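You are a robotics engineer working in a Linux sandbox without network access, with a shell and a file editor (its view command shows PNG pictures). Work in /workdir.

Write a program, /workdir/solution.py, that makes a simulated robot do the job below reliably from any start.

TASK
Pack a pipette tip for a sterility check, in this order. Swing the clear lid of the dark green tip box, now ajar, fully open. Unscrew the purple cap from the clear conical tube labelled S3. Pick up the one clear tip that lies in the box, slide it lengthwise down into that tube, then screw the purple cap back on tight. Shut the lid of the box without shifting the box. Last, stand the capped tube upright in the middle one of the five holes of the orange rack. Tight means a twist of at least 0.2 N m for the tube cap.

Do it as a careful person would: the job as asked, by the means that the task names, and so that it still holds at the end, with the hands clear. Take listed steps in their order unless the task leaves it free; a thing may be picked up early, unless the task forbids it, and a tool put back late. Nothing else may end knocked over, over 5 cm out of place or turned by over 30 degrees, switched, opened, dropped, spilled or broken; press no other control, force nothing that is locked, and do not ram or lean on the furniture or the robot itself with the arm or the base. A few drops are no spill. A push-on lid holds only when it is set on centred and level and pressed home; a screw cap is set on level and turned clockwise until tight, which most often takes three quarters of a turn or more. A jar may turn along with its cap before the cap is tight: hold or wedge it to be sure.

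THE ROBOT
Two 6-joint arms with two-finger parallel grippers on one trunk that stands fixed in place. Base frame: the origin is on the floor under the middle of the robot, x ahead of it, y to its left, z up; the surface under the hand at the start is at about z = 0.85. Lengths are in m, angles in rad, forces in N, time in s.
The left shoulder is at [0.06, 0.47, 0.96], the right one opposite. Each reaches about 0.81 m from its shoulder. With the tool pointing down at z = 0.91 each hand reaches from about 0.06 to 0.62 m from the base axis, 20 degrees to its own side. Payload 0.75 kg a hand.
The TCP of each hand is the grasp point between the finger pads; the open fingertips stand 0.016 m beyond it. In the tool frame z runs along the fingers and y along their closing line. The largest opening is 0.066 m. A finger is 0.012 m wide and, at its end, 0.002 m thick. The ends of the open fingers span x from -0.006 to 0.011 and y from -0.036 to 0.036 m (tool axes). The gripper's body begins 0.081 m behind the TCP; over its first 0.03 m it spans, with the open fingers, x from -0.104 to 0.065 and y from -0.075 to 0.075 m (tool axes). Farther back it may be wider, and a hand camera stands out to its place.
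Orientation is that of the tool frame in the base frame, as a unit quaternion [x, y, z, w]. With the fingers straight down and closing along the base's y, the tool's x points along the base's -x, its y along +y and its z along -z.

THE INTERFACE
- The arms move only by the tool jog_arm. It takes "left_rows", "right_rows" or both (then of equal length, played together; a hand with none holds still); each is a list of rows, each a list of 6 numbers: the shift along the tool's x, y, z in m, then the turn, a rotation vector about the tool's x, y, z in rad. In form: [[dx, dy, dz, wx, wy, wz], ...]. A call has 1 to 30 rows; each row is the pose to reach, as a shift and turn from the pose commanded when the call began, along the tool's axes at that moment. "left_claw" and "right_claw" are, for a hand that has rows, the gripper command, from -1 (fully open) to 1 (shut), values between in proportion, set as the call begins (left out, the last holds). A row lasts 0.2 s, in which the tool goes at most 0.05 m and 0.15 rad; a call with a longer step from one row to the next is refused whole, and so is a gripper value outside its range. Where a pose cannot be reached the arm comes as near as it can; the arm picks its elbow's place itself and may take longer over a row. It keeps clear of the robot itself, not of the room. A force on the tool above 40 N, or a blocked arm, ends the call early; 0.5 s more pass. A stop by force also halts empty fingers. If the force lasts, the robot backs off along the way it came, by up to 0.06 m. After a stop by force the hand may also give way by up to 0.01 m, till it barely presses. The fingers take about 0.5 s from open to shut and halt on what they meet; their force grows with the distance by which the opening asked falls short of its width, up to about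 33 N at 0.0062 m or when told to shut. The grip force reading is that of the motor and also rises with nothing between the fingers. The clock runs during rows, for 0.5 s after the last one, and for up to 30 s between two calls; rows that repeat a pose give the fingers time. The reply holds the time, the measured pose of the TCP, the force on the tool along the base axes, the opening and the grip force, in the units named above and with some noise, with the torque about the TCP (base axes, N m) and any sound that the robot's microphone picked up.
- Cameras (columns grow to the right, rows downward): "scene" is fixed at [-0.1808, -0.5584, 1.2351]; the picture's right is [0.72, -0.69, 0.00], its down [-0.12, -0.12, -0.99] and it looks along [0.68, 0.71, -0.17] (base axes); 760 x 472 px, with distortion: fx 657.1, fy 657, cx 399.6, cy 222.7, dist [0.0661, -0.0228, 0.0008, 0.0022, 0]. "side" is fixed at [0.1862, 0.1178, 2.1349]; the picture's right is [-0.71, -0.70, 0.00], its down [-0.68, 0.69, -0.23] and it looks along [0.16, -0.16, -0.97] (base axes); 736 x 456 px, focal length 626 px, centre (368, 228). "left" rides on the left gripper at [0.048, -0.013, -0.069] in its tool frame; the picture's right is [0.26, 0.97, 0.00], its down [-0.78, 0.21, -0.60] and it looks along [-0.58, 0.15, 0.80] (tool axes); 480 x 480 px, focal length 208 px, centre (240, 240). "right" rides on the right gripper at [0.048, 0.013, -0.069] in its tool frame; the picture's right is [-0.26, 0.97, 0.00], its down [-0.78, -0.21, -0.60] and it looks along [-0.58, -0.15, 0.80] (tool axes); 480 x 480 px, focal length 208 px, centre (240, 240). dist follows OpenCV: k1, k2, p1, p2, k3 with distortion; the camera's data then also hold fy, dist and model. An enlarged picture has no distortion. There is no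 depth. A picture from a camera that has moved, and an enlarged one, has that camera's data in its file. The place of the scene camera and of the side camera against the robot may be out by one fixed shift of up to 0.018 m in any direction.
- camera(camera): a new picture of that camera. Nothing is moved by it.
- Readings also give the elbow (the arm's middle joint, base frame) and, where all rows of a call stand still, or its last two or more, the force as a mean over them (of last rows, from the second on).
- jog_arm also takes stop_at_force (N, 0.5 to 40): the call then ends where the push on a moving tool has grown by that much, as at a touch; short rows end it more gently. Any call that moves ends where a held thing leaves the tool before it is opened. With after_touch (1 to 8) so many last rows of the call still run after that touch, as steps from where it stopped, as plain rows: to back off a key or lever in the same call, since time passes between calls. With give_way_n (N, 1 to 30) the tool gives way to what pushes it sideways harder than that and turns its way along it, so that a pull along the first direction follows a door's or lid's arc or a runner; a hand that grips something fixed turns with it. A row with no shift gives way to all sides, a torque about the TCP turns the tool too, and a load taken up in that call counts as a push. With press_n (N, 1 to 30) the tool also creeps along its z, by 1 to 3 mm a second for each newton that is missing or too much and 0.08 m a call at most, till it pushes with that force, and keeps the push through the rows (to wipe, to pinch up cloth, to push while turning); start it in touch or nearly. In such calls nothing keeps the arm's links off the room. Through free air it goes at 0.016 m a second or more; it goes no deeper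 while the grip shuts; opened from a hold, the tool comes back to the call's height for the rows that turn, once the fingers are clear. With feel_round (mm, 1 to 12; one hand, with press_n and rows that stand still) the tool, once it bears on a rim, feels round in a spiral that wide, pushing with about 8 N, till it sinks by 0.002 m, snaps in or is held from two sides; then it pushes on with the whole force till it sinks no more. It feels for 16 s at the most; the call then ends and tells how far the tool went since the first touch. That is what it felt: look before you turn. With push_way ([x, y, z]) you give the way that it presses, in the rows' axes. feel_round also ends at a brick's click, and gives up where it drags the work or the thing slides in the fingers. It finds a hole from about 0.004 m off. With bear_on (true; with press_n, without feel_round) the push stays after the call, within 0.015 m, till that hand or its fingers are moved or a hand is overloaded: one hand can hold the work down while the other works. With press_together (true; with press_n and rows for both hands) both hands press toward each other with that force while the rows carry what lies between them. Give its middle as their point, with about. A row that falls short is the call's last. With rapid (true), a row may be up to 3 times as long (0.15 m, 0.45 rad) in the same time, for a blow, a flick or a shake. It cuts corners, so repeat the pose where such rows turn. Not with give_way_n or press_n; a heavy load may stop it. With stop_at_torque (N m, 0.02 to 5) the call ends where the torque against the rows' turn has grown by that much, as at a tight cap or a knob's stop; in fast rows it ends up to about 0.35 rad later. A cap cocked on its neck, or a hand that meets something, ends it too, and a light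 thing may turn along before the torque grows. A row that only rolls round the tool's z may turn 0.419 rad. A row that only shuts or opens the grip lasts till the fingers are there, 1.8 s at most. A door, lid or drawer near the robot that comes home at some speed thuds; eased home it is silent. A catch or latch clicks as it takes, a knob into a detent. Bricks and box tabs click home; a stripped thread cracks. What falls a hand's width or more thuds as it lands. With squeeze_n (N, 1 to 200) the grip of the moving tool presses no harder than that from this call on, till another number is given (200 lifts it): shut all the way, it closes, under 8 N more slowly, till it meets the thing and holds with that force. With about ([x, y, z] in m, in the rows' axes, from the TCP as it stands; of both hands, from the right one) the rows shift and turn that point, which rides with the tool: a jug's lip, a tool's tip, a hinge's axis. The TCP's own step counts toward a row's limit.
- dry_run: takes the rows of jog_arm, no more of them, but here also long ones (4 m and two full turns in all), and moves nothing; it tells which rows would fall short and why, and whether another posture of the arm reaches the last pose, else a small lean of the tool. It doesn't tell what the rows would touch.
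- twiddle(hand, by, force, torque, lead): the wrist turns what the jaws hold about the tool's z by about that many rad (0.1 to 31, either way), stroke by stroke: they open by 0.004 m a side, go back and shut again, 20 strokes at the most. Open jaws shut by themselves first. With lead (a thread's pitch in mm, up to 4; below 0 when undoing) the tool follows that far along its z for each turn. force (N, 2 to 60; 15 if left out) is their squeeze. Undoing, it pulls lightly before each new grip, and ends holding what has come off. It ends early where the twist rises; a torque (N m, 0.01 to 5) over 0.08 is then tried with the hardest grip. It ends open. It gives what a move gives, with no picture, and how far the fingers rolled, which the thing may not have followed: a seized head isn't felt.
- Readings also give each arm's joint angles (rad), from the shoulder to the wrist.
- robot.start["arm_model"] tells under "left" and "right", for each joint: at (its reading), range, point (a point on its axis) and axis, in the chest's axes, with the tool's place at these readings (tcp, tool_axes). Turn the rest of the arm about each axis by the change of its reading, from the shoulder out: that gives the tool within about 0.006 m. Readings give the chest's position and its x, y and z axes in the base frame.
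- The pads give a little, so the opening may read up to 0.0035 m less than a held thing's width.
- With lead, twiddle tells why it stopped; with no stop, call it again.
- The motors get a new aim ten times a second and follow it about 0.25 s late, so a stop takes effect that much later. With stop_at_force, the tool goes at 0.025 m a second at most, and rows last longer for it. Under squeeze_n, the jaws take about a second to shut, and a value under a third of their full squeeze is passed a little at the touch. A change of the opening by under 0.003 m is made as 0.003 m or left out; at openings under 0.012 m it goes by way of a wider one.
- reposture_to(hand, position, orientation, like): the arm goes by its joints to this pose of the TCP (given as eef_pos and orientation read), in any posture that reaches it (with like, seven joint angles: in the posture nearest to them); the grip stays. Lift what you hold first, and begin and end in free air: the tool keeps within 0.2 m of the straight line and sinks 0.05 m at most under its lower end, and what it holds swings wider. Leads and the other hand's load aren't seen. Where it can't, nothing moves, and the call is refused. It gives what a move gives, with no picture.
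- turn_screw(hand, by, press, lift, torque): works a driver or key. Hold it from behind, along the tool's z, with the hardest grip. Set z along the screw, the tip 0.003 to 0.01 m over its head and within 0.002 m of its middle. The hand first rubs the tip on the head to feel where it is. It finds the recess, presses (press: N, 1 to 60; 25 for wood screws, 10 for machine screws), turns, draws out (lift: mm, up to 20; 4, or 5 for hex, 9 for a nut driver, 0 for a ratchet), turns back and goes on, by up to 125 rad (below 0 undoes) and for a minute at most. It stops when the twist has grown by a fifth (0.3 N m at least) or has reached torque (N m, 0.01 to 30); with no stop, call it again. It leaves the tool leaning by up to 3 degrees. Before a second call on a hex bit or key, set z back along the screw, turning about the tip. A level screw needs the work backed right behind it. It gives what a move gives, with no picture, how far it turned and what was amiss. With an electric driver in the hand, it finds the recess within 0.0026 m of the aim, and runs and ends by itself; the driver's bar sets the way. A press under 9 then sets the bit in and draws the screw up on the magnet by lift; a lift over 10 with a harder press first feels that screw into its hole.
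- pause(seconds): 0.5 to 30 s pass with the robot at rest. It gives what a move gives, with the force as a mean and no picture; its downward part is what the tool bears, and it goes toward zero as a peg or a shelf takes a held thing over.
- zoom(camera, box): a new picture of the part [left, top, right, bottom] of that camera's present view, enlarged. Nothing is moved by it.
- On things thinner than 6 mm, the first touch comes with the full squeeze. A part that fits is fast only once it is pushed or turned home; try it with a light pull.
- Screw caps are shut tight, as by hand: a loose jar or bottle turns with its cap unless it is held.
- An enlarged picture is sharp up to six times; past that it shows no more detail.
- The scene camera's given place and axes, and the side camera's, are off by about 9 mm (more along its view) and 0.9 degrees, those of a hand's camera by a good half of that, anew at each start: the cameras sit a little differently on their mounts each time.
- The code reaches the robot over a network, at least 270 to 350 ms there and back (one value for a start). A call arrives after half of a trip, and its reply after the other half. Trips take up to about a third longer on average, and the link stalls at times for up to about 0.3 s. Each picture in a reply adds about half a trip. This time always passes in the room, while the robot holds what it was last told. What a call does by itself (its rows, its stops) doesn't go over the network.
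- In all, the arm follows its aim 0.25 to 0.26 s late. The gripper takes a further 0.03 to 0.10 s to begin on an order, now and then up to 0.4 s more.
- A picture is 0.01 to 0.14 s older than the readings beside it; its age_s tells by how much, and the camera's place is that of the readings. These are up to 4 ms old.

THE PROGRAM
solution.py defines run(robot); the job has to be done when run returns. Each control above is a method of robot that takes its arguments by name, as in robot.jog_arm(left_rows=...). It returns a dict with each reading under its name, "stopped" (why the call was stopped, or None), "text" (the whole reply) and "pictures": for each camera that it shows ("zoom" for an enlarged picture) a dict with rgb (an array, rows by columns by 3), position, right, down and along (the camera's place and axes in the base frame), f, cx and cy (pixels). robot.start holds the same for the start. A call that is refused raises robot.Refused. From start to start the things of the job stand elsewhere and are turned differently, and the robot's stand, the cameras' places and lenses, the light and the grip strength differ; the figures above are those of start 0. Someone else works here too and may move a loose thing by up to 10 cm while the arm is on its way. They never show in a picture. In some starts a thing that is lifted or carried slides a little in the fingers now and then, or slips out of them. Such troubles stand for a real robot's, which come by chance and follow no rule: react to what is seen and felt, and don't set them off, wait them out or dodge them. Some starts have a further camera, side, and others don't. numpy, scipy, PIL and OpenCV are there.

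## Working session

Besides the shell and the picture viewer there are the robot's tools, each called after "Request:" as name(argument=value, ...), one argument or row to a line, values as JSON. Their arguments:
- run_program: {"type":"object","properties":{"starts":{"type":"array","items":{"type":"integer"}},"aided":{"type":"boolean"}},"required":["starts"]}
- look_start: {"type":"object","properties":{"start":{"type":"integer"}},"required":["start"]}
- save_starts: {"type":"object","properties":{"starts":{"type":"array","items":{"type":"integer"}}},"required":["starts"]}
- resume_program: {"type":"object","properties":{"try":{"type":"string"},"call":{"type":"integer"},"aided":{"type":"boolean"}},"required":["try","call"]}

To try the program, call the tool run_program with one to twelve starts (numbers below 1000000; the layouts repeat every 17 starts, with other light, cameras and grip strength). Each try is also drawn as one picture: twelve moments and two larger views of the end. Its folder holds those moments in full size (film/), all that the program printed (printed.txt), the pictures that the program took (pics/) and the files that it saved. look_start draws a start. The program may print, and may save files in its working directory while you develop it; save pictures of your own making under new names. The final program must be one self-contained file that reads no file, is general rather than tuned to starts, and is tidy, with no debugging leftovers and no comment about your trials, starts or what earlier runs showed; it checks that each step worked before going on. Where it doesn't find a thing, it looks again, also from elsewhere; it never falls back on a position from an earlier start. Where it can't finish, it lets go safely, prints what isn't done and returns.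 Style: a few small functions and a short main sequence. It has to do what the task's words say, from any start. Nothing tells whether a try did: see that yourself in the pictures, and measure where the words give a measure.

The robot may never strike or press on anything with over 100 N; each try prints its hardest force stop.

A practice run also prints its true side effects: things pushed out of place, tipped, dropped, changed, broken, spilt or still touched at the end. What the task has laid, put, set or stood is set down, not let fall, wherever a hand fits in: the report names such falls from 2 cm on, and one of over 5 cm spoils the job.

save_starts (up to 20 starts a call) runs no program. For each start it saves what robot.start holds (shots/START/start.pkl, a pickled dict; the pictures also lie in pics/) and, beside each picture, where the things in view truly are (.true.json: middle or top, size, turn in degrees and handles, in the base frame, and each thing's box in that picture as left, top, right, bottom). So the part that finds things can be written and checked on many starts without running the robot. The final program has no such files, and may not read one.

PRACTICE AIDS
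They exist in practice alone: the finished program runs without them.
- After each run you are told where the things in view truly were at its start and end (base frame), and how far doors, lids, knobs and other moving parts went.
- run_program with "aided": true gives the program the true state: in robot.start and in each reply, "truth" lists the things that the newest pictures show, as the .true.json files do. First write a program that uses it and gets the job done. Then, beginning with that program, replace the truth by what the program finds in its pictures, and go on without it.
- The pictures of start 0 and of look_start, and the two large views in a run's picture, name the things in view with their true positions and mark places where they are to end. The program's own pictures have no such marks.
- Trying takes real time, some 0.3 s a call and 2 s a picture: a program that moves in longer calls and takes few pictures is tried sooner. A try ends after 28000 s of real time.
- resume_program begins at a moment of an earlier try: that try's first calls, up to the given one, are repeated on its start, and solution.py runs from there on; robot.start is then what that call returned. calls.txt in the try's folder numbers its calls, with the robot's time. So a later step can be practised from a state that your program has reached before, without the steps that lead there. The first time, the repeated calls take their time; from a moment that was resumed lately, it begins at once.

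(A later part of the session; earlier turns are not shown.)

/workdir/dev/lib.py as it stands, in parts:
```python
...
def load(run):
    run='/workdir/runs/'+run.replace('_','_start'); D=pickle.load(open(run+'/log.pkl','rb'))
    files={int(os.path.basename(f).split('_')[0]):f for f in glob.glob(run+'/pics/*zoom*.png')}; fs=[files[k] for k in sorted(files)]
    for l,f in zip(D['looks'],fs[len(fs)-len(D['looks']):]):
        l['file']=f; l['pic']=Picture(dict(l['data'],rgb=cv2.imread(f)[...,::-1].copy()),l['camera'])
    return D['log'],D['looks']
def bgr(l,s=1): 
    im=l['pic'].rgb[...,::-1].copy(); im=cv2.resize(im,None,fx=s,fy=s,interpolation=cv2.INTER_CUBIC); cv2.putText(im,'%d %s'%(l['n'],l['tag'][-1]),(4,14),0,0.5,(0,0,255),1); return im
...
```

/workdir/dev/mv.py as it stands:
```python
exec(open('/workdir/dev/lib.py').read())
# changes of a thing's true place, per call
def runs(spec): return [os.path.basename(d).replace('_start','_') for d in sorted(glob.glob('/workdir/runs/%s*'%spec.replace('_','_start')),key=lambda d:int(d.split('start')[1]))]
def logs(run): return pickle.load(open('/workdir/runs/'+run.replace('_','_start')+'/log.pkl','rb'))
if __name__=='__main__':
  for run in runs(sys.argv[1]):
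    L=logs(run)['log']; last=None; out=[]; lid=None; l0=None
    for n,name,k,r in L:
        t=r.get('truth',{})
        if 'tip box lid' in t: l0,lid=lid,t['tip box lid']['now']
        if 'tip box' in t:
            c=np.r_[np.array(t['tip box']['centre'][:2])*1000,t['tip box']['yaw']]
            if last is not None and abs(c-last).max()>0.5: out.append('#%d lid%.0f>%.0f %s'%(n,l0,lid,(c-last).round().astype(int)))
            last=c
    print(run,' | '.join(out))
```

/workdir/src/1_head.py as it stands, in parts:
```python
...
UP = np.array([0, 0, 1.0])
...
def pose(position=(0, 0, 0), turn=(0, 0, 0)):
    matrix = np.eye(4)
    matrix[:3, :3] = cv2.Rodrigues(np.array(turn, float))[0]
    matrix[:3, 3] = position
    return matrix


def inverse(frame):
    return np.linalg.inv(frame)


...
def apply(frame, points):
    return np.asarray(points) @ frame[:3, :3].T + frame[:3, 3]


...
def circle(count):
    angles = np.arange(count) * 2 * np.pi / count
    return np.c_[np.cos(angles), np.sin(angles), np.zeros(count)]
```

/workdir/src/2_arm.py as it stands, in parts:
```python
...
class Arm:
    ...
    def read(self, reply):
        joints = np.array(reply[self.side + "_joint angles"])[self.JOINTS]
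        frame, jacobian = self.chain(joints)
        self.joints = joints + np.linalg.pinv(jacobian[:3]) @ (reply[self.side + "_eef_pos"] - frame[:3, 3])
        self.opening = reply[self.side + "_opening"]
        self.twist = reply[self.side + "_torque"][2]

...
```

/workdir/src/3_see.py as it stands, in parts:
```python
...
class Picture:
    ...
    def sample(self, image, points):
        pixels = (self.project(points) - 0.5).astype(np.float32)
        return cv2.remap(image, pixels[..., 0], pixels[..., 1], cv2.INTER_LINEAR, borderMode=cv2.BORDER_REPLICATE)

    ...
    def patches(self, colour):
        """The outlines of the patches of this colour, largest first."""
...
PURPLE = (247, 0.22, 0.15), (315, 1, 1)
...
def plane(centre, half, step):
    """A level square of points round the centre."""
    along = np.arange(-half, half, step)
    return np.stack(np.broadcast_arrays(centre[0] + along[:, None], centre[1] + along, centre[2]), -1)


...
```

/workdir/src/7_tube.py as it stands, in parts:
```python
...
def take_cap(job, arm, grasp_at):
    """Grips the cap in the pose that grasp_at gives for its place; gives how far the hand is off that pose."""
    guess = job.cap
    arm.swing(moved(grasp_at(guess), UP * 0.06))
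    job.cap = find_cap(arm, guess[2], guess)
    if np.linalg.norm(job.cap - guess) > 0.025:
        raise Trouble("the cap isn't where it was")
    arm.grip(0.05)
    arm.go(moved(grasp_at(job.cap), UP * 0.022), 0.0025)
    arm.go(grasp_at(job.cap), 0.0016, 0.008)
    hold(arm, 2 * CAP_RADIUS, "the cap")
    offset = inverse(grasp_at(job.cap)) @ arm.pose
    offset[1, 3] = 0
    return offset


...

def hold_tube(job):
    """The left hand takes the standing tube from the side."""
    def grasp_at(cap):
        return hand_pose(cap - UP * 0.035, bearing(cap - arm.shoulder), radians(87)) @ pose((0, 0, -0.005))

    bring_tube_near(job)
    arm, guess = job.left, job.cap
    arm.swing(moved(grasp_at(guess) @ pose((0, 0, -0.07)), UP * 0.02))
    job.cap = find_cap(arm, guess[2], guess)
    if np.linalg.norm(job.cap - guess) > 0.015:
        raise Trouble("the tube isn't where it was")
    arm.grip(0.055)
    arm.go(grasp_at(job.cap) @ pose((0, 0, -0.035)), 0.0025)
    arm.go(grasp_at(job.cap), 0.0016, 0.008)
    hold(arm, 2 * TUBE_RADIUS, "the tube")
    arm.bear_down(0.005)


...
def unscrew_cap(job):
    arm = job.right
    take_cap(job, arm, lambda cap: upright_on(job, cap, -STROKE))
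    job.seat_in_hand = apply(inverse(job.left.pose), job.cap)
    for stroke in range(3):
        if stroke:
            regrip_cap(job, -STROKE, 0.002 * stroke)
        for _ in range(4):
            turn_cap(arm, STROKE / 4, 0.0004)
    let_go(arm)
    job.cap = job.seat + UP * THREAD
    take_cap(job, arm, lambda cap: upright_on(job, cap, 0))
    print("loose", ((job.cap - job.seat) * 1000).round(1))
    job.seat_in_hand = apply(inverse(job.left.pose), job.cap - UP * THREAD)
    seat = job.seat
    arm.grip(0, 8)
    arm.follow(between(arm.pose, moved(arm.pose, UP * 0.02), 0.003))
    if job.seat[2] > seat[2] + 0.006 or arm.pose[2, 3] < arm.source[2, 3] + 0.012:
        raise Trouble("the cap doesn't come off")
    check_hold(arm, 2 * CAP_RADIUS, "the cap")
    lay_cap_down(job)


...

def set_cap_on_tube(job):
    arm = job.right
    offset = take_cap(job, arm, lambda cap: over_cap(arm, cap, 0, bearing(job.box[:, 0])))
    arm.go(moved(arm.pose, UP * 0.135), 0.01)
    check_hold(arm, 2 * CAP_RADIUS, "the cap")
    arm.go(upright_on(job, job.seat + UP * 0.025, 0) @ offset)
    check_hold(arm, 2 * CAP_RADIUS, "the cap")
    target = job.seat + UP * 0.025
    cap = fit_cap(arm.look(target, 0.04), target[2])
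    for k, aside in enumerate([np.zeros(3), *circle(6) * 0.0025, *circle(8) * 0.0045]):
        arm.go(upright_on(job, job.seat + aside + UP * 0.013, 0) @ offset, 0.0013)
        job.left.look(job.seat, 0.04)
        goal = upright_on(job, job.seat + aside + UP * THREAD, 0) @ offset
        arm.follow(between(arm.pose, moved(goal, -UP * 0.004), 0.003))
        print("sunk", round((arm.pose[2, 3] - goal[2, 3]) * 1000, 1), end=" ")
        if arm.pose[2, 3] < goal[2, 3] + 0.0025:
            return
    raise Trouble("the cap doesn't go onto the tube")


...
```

View /workdir/v/a.png

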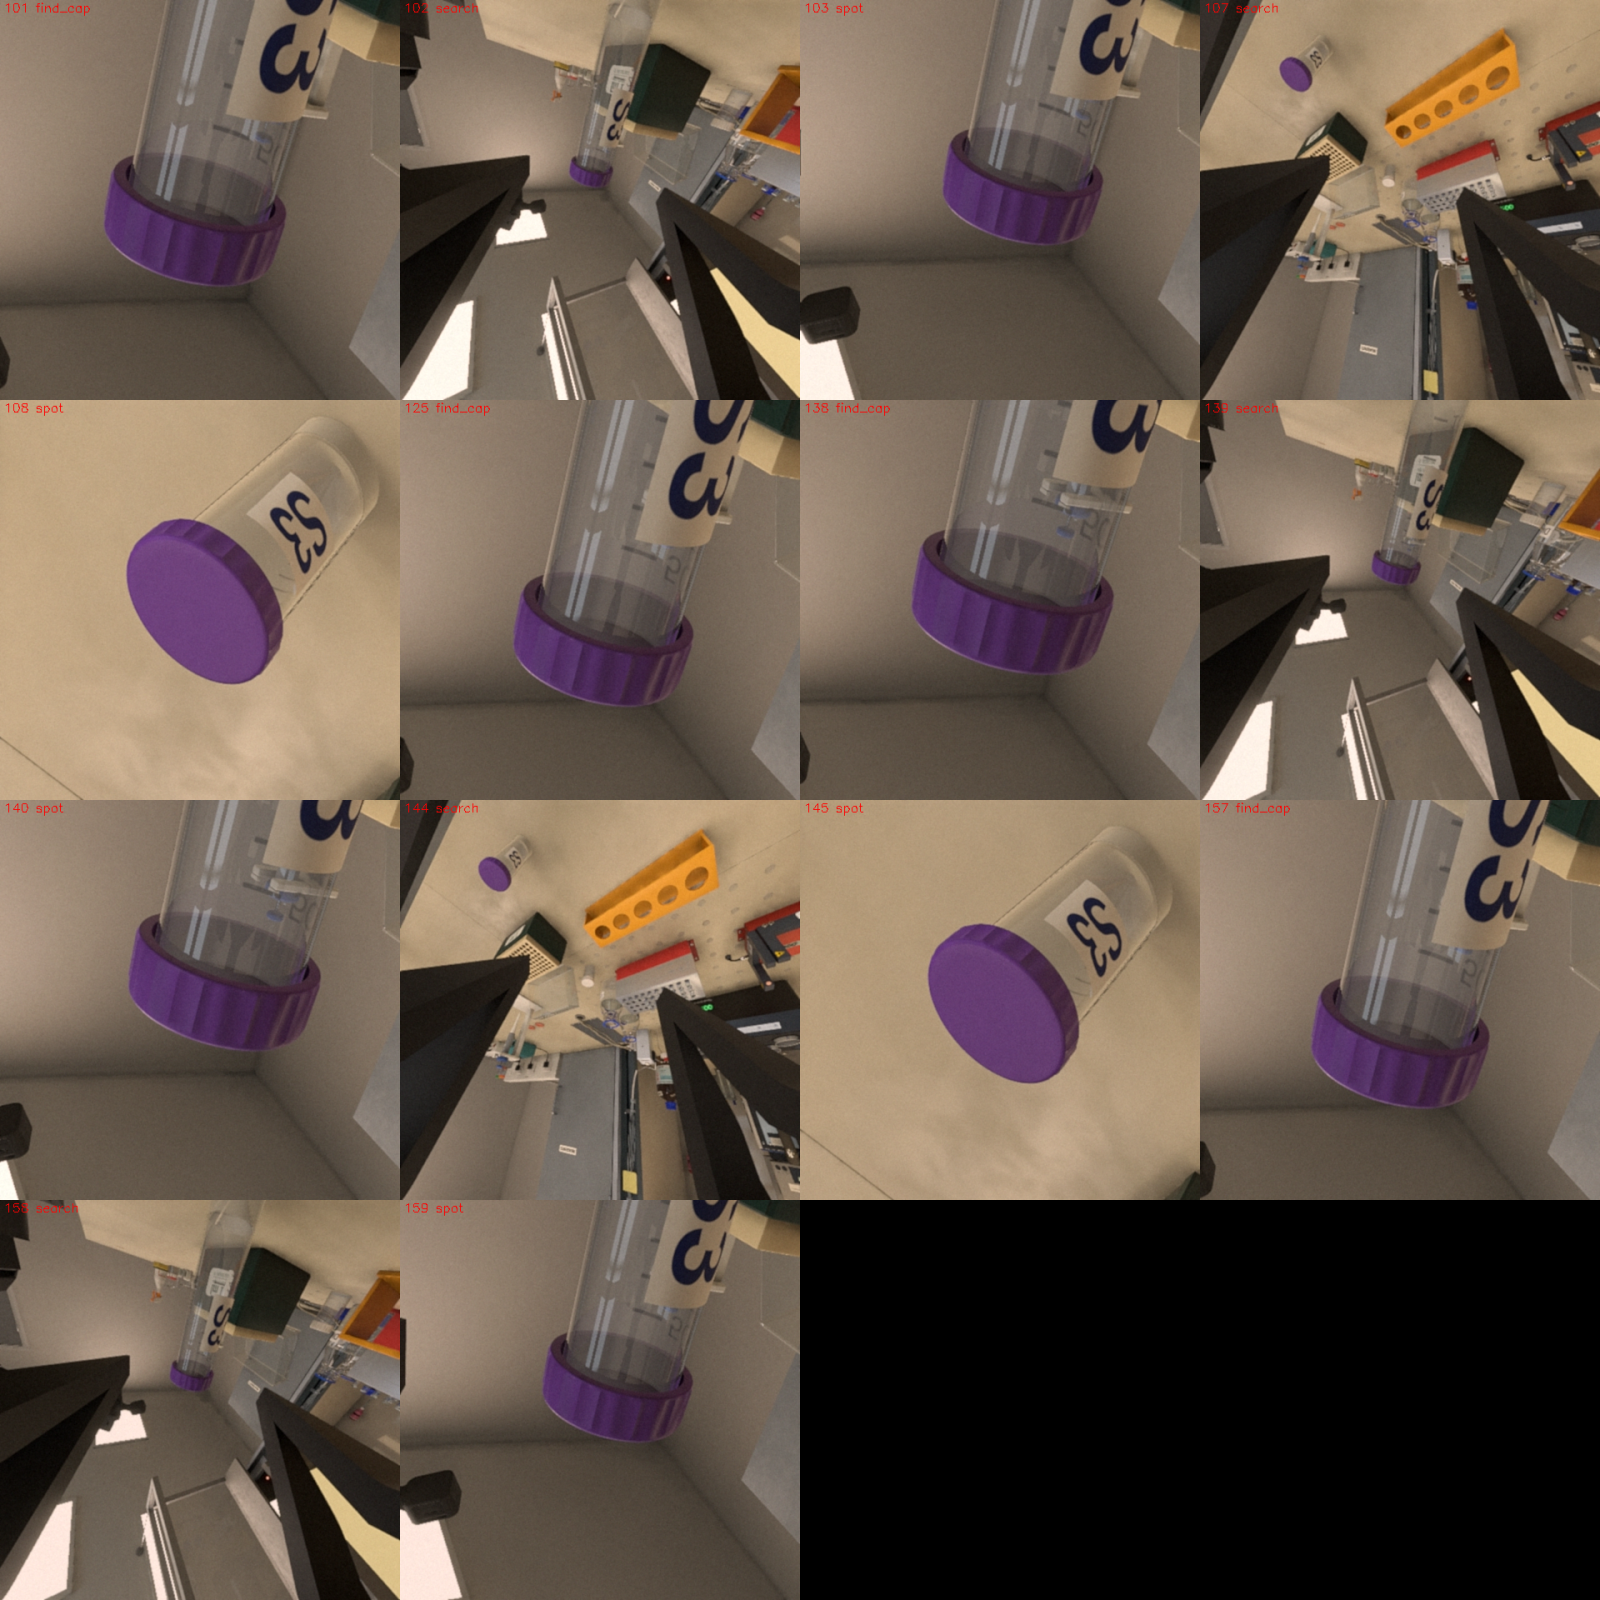

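```bash
cd /workdir; cat > dev/dist.py <<'E'
import sys; sys.argv=[sys.argv[0]]+sys.argv[1:]
exec(open('/workdir/dev/mv.py').read().split("if __name__")[0])
for spec in sys.argv[1:]:
  for run in runs(spec):
    try: L=logs(run)['log']
    except Exception: continue
    last={}; out=[]; rel={}
    for n,name,k,r in L:
        if 'clock' not in r: continue
        P={s:pose(r[s+'_eef_pos'],Rotation.from_quat(r[s+'_orientation']).as_rotvec()) for s in('left','right')}
        for nm,t in r.get('truth',{}).items():
            if nm=='tip box lid': continue
            c=np.array(t['centre']); d=min(np.linalg.norm(P[s][:3,3]-c) for s in P)
            if nm in last and np.linalg.norm(c-last[nm][0])>0.008 and min(d,last[nm][1])>0.085 and not(nm=='fresh pipette tip' and last[nm][0][2]<0.93): out.append('#%d %s moved %s'%(n,nm,((c-last[nm][0])*1000).round()))
            last[nm]=(c,d)
            for s in P:
                held=0.004<r[s+'_opening']<0.037 and r[s+'_gripper_force']>5 and np.linalg.norm(P[s][:3,3]-c)<0.065
                if held:
                    q=apply(inverse(P[s]),c)
                    if (nm,s) in rel and np.linalg.norm(q-rel[nm,s])>0.006: out.append('#%d %s in %s %s'%(n,nm,s[0],((q-rel[nm,s])*1000).round()))
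                    rel[nm,s]=q
                else: rel.pop((nm,s),0)
    print(run,' | '.join(out)[:400])
E
python3 dev/dist.py 014 016
```

```text
014_0 #154 tube cap in l [-20.  -1.   0.] | #185 fresh pipette tip in l [42. -2.  4.] | #201 tube cap in l [9. 0. 0.] | #203 tube cap in l [10.  0.  0.]
014_1 #169 fresh pipette tip in r [ 3. -7. -2.] | #170 fresh pipette tip in r [  1. -10.  -1.] | #171 fresh pipette tip in r [-6. -4.  0.] | #178 fresh pipette tip in l [41.  1.  3.] | #197 tube cap in l [ 7.  2. -0.]
014_3 #125 tube cap in l [-18.  -4.   1.] | #161 fresh pipette tip in l [44. -1.  3.] | #177 tube cap in l [10.  1. -0.] | #179 tube cap in l [11.  1. -0.] | #201 fresh pipette tip in l [ 0.  0. -6.] | #272 sample tube in l [ 6. -0. -2.]
014_5 #165 fresh pipette tip in l [41. -0.  2.] | #181 tube cap in l [10.  1.  2.] | #183 tube cap in l [ 6.  0. -1.] | #280 sample tube in l [ 4. -7. -7.]
014_6 #125 tube cap in r [ 4.  9. -1.] | #126 tube cap in r [-3.  9.  0.] | #127 tube cap in r [-8.  4.  0.] | #128 tube cap in r [-9. -1. -1.] | #134 tube cap in r [ 3.  9. -1.] | #135 tube cap in r [-2.  8.  0.] | #136 tube cap in r [-8.  5.  0.] | #137 tube cap in r [-9. -1.  0.] | #143 tube cap in r [3. 8. 1.] | #144 tube cap in r [-3.  9. -1.] | #145 tube cap in r [-8.  5.  0.] | #146 tube cap in r
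014_7 #103 sample tube in r [-4. -6. -0.] | #105 sample tube in r [ 5. -4.  0.] | #111 sample tube in r [-4. -5.  0.] | #128 tube cap in r [-8.  2.  0.] | #160 fresh pipette tip in l [43. -1.  5.] | #174 tube cap in r [ 8. -3.  1.] | #176 tube cap in l [8. 2. 0.] | #178 tube cap in l [11.  1. -1.] | #200 sample tube in r [-6.  3. -0.]
014_8 #122 sample tube in r [-1.  8.  0.] | #122 tube cap in r [ 1.  8. -1.] | #123 sample tube in r [-6.  6.  1.] | #123 tube cap in r [-4.  6.  1.] | #124 sample tube in r [-8.  2.  0.] | #124 tube cap in r [-7.  3.  0.] | #125 tube cap in r [-8. -2. -1.] | #132 tube cap in r [ 2.  8. -0.] | #133 tube cap in r [-3.  7. -1.] | #134 tube cap in r [-7.  3.  1.] | #135 tube cap in r [-7. -2. -1.] | #140 t
014_9 #135 tube cap in l [-18.  -7.   4.] | #160 fresh pipette tip in r [ 4. -7. -4.] | #161 fresh pipette tip in r [-0. -9. -2.] | #162 fresh pipette tip in r [-5. -6. -0.] | #169 fresh pipette tip in l [45. -2. -1.] | #185 tube cap in l [7. 2. 2.]
014_11 #156 tube cap in l [-17.   1.  -0.] | #192 fresh pipette tip in l [43. -6.  2.] | #209 tube cap in l [ 7. -1. -0.] | #211 tube cap in l [11. -1.  0.]
014_13 #128 tube cap in r [-2. -8. -0.] | #129 tube cap in r [ 3. -8.  0.] | #130 tube cap in r [ 7. -4. -1.] | #131 tube cap in r [8. 2. 0.] | #136 sample tube in r [ -1. -10.   0.] | #136 tube cap in r [-3. -8.  0.] | #137 sample tube in r [ 4. -9.  0.] | #137 tube cap in r [ 3. -8.  0.] | #138 sample tube in r [ 9. -3.  1.] | #138 tube cap in r [ 8. -3.  0.] | #139 sample tube in r [8. 3. 0.] | #139 t
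014_14 #130 sample tube in r [ 2. -7.  0.] | #130 tube cap in r [-1. -8.  0.] | #131 sample tube in r [ 6. -4.  0.] | #131 tube cap in r [ 3. -6. -1.] | #132 sample tube in r [8. 1. 0.] | #132 tube cap in r [ 7. -3.  0.] | #133 sample tube in r [5. 6. 1.] | #133 tube cap in r [ 8.  3. -0.] | #139 tube cap in r [-1. -7. -0.] | #140 tube cap in r [ 4. -7.  0.] | #141 tube cap in r [ 7. -3. -0.] | #142 tube
014_15 #135 tube cap in l [-19.  -1.   0.] | #158 fresh pipette tip in r [ 8. -7. -3.] | #159 fresh pipette tip in r [  1. -11.  -2.] | #160 fresh pipette tip in r [-5. -5. -1.] | #167 fresh pipette tip in l [42. -0.  3.] | #183 tube cap in l [9. 0. 0.] | #188 tube cap in l [11.  0.  1.]
016_102 #134 sample tube in l [ 1. -1. -6.] | #170 tube cap in l [-16.  -1.   0.] | #203 fresh pipette tip in l [43. -1.  4.] | #219 tube cap in l [11.  0.  0.] | #221 tube cap in l [9. 1. 0.]
016_104 #165 tube cap in l [-21.   1.  -0.] | #200 fresh pipette tip in l [46. -1.  3.] | #217 tube cap in l [12. -0. -0.] | #223 tube cap in l [ 9. -0. -1.]
016_106 #124 sample tube in r [ 4. -5. -0.] | #124 tube cap in r [ 1. -6. -0.] | #125 sample tube in r [ 7. -1.  0.] | #125 tube cap in r [ 5. -3. -1.] | #126 sample tube in r [6. 5. 0.] | #126 tube cap in r [7. 2. 0.] | #127 sample tube in r [1. 6. 0.] | #132 tube cap in r [ 2. -6.  0.] | #133 sample tube in r [ 6. -0.  0.] | #133 tube cap in r [ 5. -3. -1.] | #134 sample tube in r [6. 4. 0.] | #142 tube
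016_107 #168 tube cap in l [-20.  -1.  -2.] | #202 fresh pipette tip in l [46.  1.  4.] | #218 tube cap in l [11.  2.  2.] | #220 tube cap in l [11.  1.  1.]
016_110 #126 tube cap in r [ 1.  8. -0.] | #127 tube cap in r [-5.  6.  0.] | #128 tube cap in r [-6.  3.  0.] | #129 tube cap in r [-7. -2. -1.] | #134 tube cap in r [ 1.  7. -1.] | #135 tube cap in r [-4.  7.  0.] | #136 tube cap in r [-7.  3.  1.] | #137 tube cap in r [-8. -3. -1.] | #143 tube cap in r [ 2.  7. -0.] | #144 tube cap in r [-4.  6.  0.] | #145 tube cap in r [-7.  3. -0.] | #146 tube cap i
016_112 #127 sample tube in r [0. 8. 0.] | #127 tube cap in r [ 2.  6. -1.] | #128 sample tube in r [-5.  6. -0.] | #128 tube cap in r [-3.  6. -0.] | #129 tube cap in r [-6.  2.  0.] | #130 tube cap in r [-6. -2.  0.] | #135 tube cap in r [ 1.  7. -0.] | #136 tube cap in r [-2.  6. -0.] | #137 tube cap in r [-6.  2. -0.] | #138 tube cap in r [-7. -1.  0.] | #146 tube cap in r [-3.  6.  1.] | #147 tube ca
016_114 #154 tube cap in l [-20.  -1.  -0.] | #187 fresh pipette tip in l [47. -0.  3.] | #204 tube cap in l [11.  0. -1.] | #206 tube cap in l [ 8.  1. -0.]
016_115 #132 sample tube in r [-1. -9. -1.] | #132 tube cap in r [-2. -8. -1.] | #133 sample tube in r [ 5. -9.  1.] | #133 tube cap in r [ 3. -8.  0.] | #134 sample tube in r [ 9. -3.  0.] | #134 tube cap in r [ 8. -4.  0.] | #135 sample tube in r [ 9.  3. -0.] | #135 tube cap in r [ 9.  2. -0.] | #141 tube cap in r [-3. -8. -0.] | #142 tube cap in r [ 3. -7.  0.] | #143 tube cap in r [ 8. -4.  0.] | #14
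016_116 #119 sample tube in r [ 2. -7.  0.] | #119 tube cap in r [-1. -8.  0.] | #120 sample tube in r [ 6. -4.  0.] | #120 tube cap in r [ 4. -6. -1.] | #121 sample tube in r [8. 1. 0.] | #121 tube cap in r [ 7. -2.  0.] | #122 sample tube in r [ 5.  6. -0.] | #122 tube cap in r [ 8.  2. -0.] | #128 tube cap in r [-2. -7.  0.] | #129 tube cap in r [ 5. -6. -1.] | #130 tube cap in r [ 7. -3.  1.] | #131 t
016_118 
016_122 #157 tube cap in l [-20.   1.  -1.] | #182 fresh pipette tip in r [ 2. -6. -1.] | #189 fresh pipette tip in l [46. -6.  7.] | #205 tube cap in l [14. -1.  1.] | #208 tube cap in l [ 7.  1. -0.] | #219 tube cap in l [-1.  4.  8.] | #220 tube cap in l [-1. -3.  9.] | #221 fresh pipette tip in l [ 1.  4. -5.] | #221 tube cap in l [-1. -7.  6.]
016_128 #129 sample tube in r [6. 3. 0.] | #165 tube cap in l [-22.   1.   0.] | #190 fresh pipette tip in r [ 5. -7. -4.] | #191 fresh pipette tip in r [-1. -8. -1.] | #192 fresh pipette tip in r [-5. -6. -0.] | #199 fresh pipette tip in l [43. -6.  2.] | #216 tube cap in l [10.  1.  2.] | #220 tube cap in l [10.  0. -2.]
```

```bash
cd /workdir; cat > dev/t16.py <<'E'
exec(open('/workdir/dev/mv.py').read().split("if __name__")[0])
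ims=[]
for run in runs('014')+runs('016'):
    L,looks=load(run)
    l=[l for l in looks if 'hold_tube' in l['tag'] and l['tag'][-2]=='hold_tube' and l['tag'][-1]=='find_cap']
    if not l: continue
    l=l[0]; p=l['pic']; im=bgr(l)
    o=p.patches(PURPLE)
    if o: cv2.polylines(im,[o[0].astype(np.int32)],True,(0,255,0),1)
    x,y,w,h=cv2.boundingRect(o[0].astype(np.int32)); cx,cy=x+w//2,y+h//2
    r=np.log(cv2.GaussianBlur(p.rgb,(0,0),1).astype(np.float32)+12); pu=r[...,0]+r[...,2]-2*r[...,1]
    g=cv2.applyColorMap(np.clip(pu/1.6*255,0,255).astype(np.uint8),cv2.COLORMAP_JET)
    f=lambda a:cv2.resize(cv2.getRectSubPix(a,(400,300),(cx,cy-30)),(266,200))
    ims.append(np.hstack([f(im),f(g)]))
while len(ims)%3: ims.append(ims[0]*0)
cv2.imwrite('v/a.png',np.vstack([np.hstack(ims[i:i+3]) for i in range(0,len(ims),3)]))
E
python3 dev/t16.py
```

```text
(no output)
```

View /workdir/v/a.png

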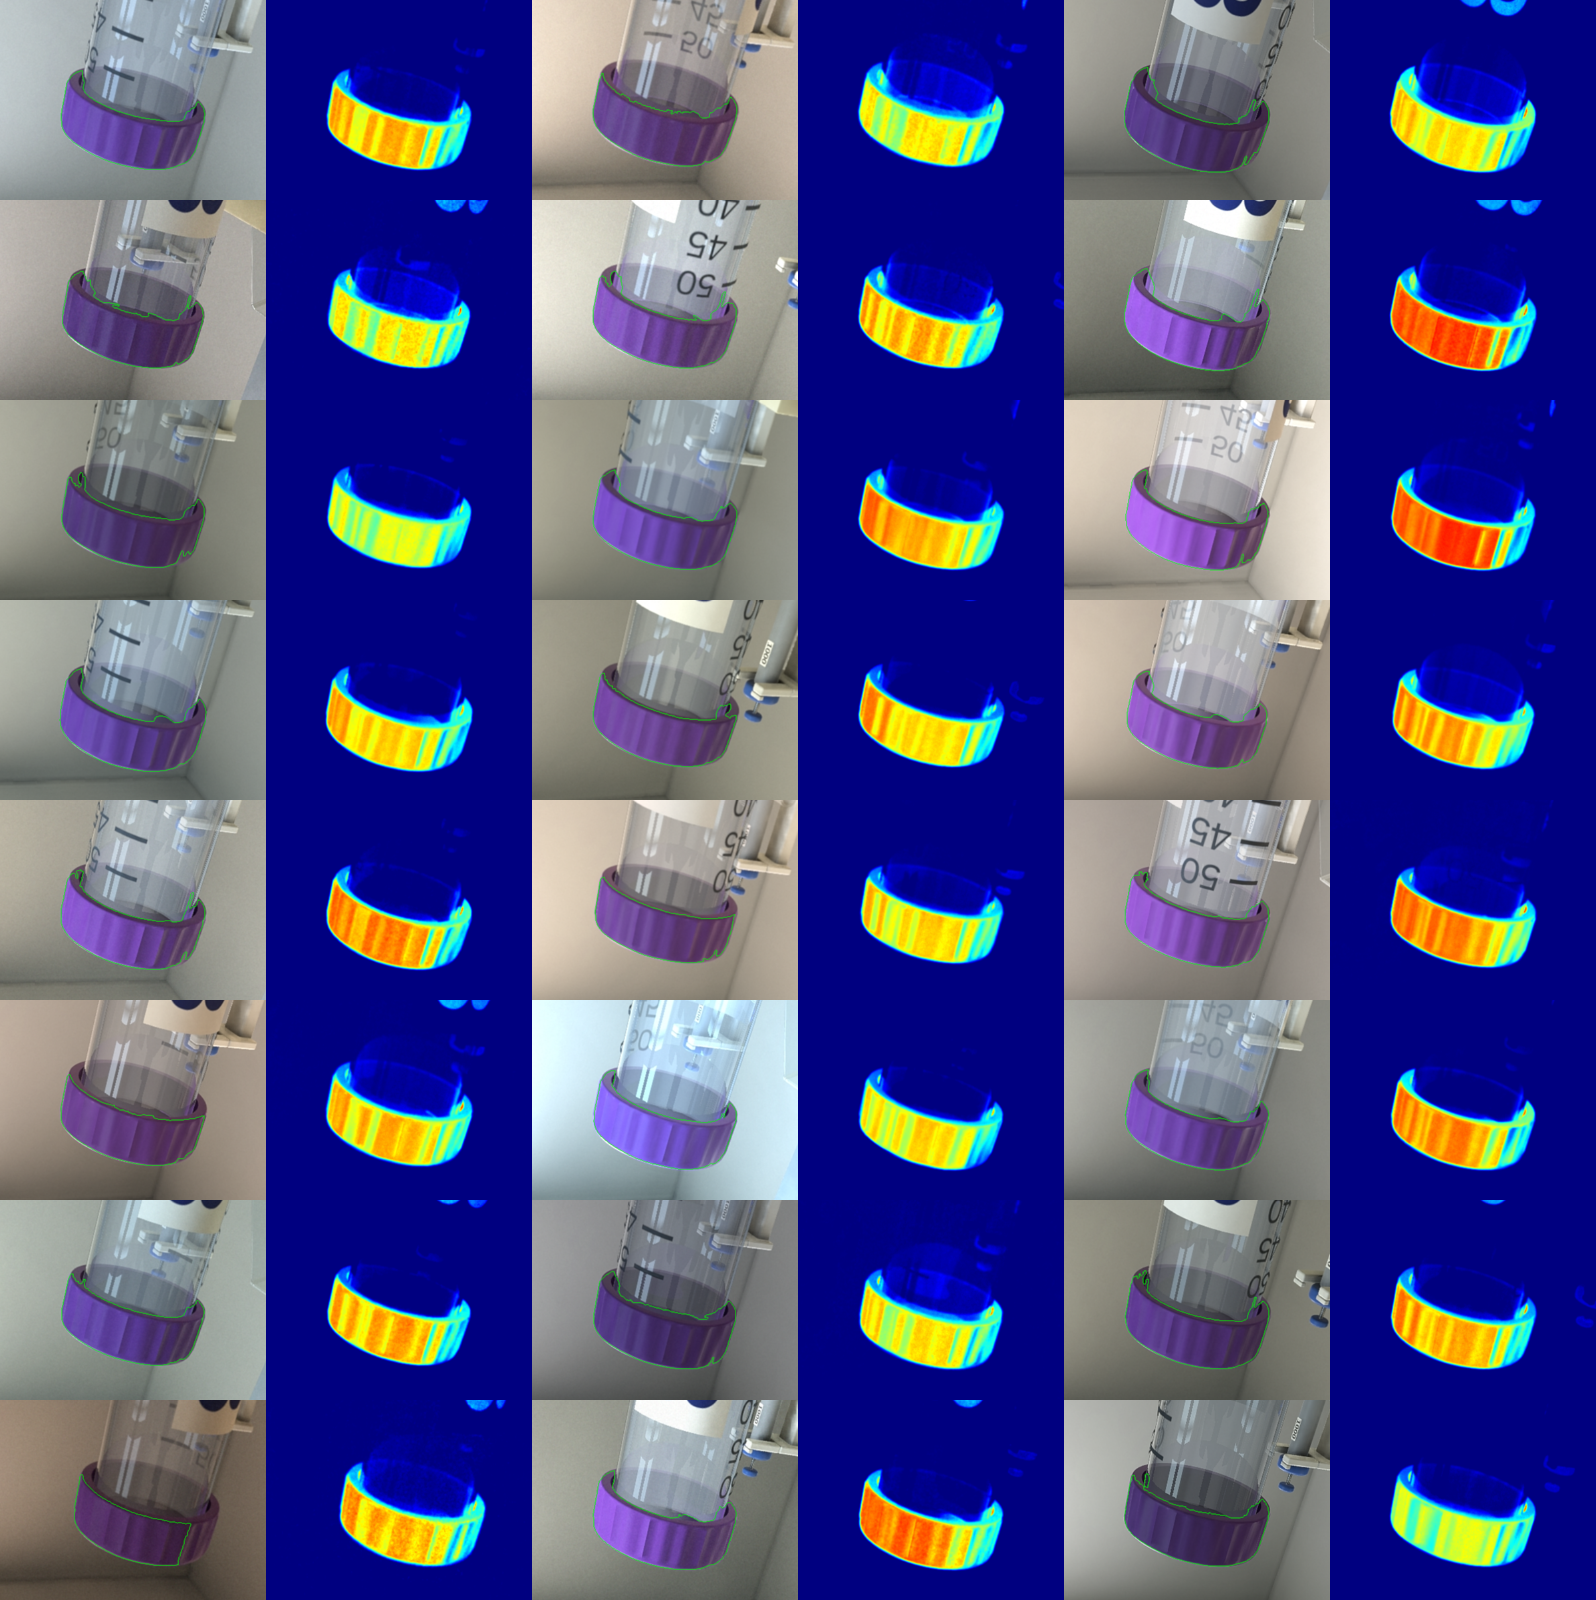

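```bash
cd /workdir; cat > dev/t17.py <<'E'
exec(open('/workdir/dev/mv.py').read().split("if __name__")[0])
ims=[]
for run in runs('016'):
    L,looks=load(run)
    ls=[l for l in looks if l['tag'][-1]=='set_cap_on_tube' and l['side']=='left'][:1]
    for l in ls:
        p=l['pic']; seat=apply(l['tool'],l['job']['seat_in_hand']); pts=plane(seat+UP*0.003,0.03,0.00023)
        r=np.log(cv2.GaussianBlur(p.rgb,(0,0),1).astype(np.float32)+12); pu=r[...,0]+r[...,2]-2*r[...,1]
        g=cv2.applyColorMap(np.clip(p.sample(pu,pts)/1.6*255,0,255).astype(np.uint8),cv2.COLORMAP_JET)
        im=p.sample(p.rgb[...,::-1].copy(),pts); c=im.shape[0]//2
        cv2.circle(im,(c,c),int(0.014/0.00023),(0,255,0),1)
        t=l['truth']; cv2.putText(im,run+str(((np.array(t['tube cap']['centre'])-t['sample tube']['centre'])*1000).round()),(2,12),0,0.4,(0,0,255),1)
        ims.append(np.hstack([im,g])); print(run,(p.camera[:3,3]-seat))
while len(ims)%3: ims.append(ims[0]*0)
cv2.imwrite('v/a.png',np.vstack([np.hstack(ims[i:i+3]) for i in range(0,len(ims),3)]))
E
python3 dev/t17.py
```

```text
016_102 [-0.0414  0.0478 -0.0834]
016_104 [-0.035   0.059  -0.0694]
016_106 [-0.0401  0.0663 -0.0764]
016_107 [-0.048   0.0654 -0.0831]
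016_110 [-0.0427  0.053  -0.0736]
016_112 [-0.0473  0.0609 -0.0787]
016_114 [-0.0495  0.0612 -0.0781]
016_115 [-0.0414  0.0633 -0.0833]
016_116 [-0.0421  0.0602 -0.082 ]
016_122 [-0.0408  0.0687 -0.0812]
016_128 [-0.04    0.0585 -0.0759]
```

View /workdir/v/a.png

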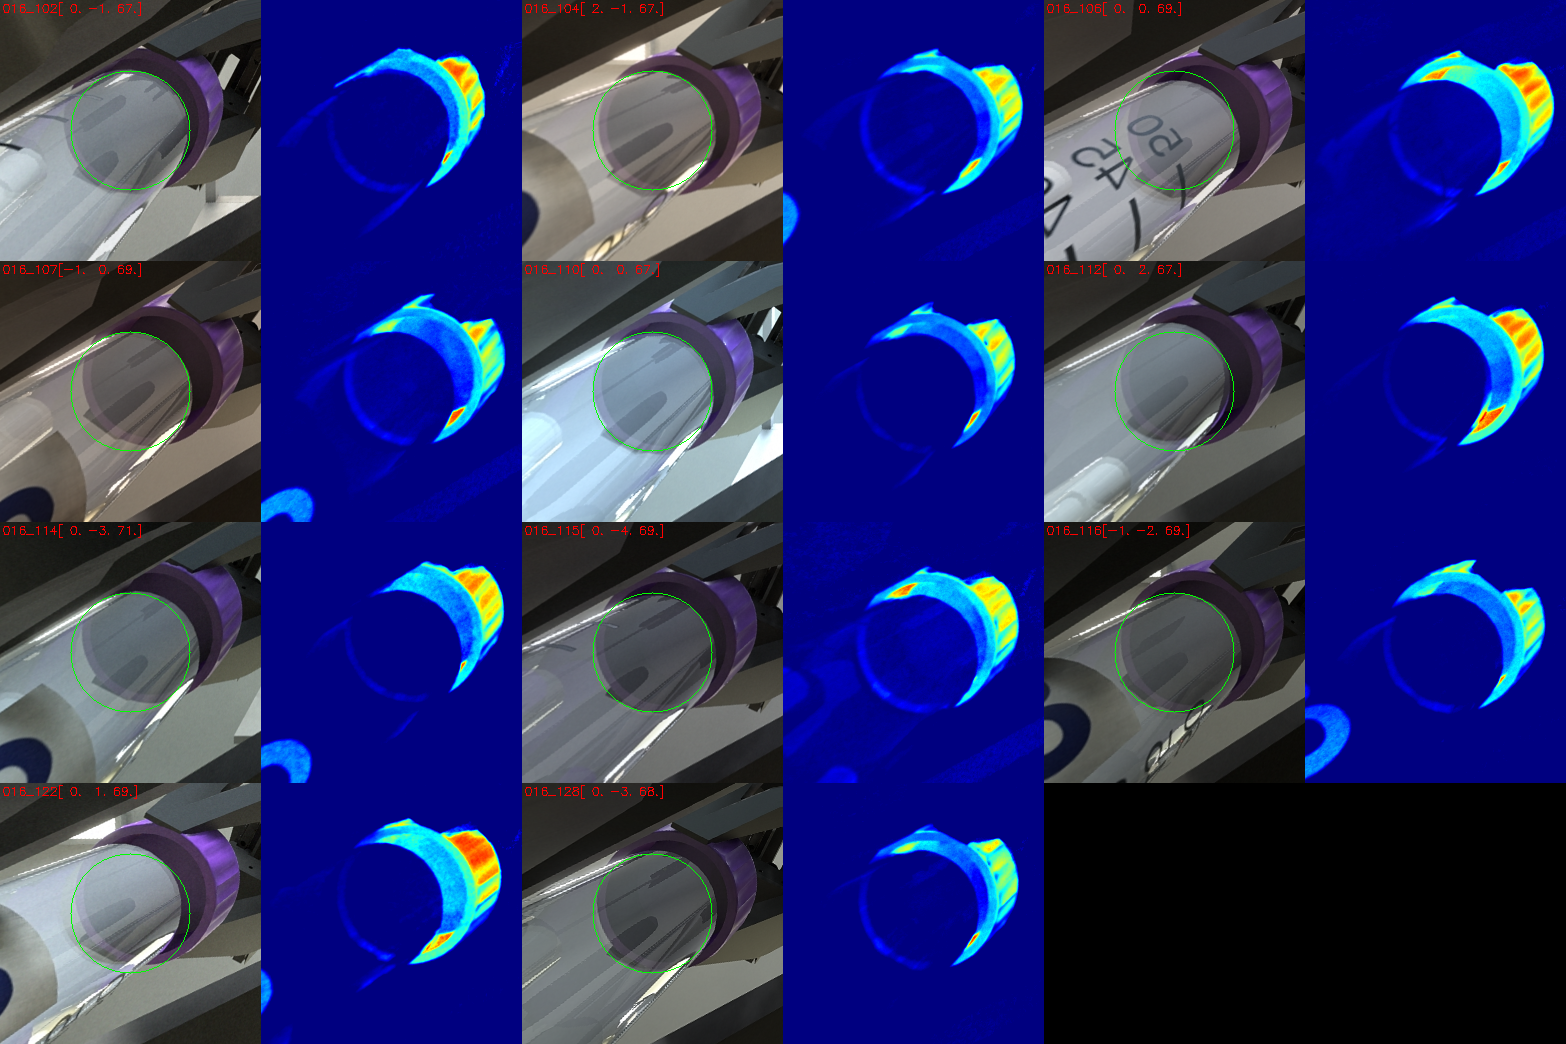

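```bash
cd /workdir; cat > dev/t18.py <<'E'
exec(open('/workdir/dev/mv.py').read().split("if __name__")[0])
for run in runs('016'):
    L,looks=load(run); by={n:r for n,name,k,r in L if 'clock' in r}
    ls=[l for l in looks if l['tag'][-1]=='set_cap_on_tube' and l['side']=='left']
    for l in ls[:1]+ls[1:][-1:]:
        n=l['n']; P=lambda n,s='right':np.array(by[n][s+'_eef_pos'])*1000; C=lambda n,nm:np.array(by[n]['truth'][nm]['centre'])*1000
        f=[r['miss'] for m,name,k,r in L if name=='follow' and m in(n-1,n+1)]
        print(run,'hover miss',f[0].round(1),'poke',f[1].round(1),'cap-tube',C(n-1,'tube cap')-C(n-1,'sample tube'),C(n+1,'tube cap')-C(n+1,'sample tube'),C(n+4,'tube cap')-C(n+4,'sample tube'),'t',by[n-1]['truth']['sample tube']['tilt'],by[n-1]['truth']['tube cap']['tilt'],'later',(P(n+2)-P(n-1)).round(1))
E
python3 dev/t18.py
```

```text
016_102 hover miss [ 0.4  0.2 -0.5] poke [-0.6  0.4  2.9] cap-tube [ 0. -1. 67.] [ 1.  0. 58.] [ 0.  0. 57.] t 1 0 later [ -1.1  -0.1 -10.1]
016_104 hover miss [ 1.3 -0.  -1.2] poke [-0.4 -0.4  2.5] cap-tube [ 2. -1. 67.] [ 0. -1. 58.] [ 0.  0. 56.] t 1 0 later [-1.4 -0.8 -9.6]
016_106 hover miss [-0.3  0.2  1. ] poke [0.4 0.1 1.9] cap-tube [ 0.  0. 68.] [ 0. -1. 58.] [-1. -1. 57.] t 1 0 later [  0.8  -0.3 -12.3]
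016_107 hover miss [ 0.4 -0.1  0.9] poke [ 0.4 -0.2  2.4] cap-tube [-1.  0. 69.] [ 0.  0. 58.] [ 0.  0. 56.] t 0 0 later [  0.2  -0.2 -11.9]
016_110 hover miss [ 0.5  0.4 -0.8] poke [0.2 0.7 2.8] cap-tube [ 0.  0. 67.] [ 1.  0. 58.] [ 1.  0. 56.] t 1 0 later [  0.   -0.2 -10. ]
016_112 hover miss [-0.1 -0.5 -0.3] poke [0.5 0.5 6.6] cap-tube [ 0.  2. 67.] [ 1.  3. 62.] [ 3.  2. 66.] t 0 0 later [ 2.1  0.6 -2.9]
016_112 hover miss [ 0.  -0.   0.3] poke [-0.7  0.5  3.4] cap-tube [ 2.  1. 67.] [ 0.  0. 58.] [ 0.  0. 56.] t 0 5 later [ -0.9   0.4 -10.2]
016_114 hover miss [-0.5  0.5  0.5] poke [0.1 1.2 4.5] cap-tube [ 0. -3. 71.] [ 1. -2. 62.] [ 0. -1. 57.] t 1 0 later [ 0.3  1.6 -9.6]
016_115 hover miss [ 0.1 -0.4 -0.2] poke [-0.1  0.8  1.3] cap-tube [ 0. -4. 69.] [ 0. -2. 58.] [ 0. -1. 57.] t 2 1 later [ -0.2   1.1 -11.7]
016_116 hover miss [-0.3 -0.2  0.4] poke [-0.5  0.4  2.4] cap-tube [-1. -2. 69.] [-1.  0. 58.] [-1. -1. 57.] t 1 0 later [ -0.3   0.4 -11.2]Traceback (most recent call last):
  File "/workdir/dev/t18.py", line 8, in <module>
    print(run,'hover miss',f[0].round(1),'poke',f[1].round(1),'cap-tube',C(n-1,'tube cap')-C(n-1,'sample tube'),C(n+1,'tube cap')-C(n+1,'sample tube'),C(n+4,'tube cap')-C(n+4,'sample tube'),'t',by[n-1]['truth']['sample tube']['tilt'],by[n-1]['truth']['tube cap']['tilt'],'later',(P(n+2)-P(n-1)).round(1))
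                                                                                                                                                       ~^^^^^^^^^^^^^^^^
  File "/workdir/dev/t18.py", line 6, in <lambda>
    n=l['n']; P=lambda n,s='right':np.array(by[n][s+'_eef_pos'])*1000; C=lambda n,nm:np.array(by[n]['truth'][nm]['centre'])*1000
                                                                                              ~~^^^
KeyError: 211
```

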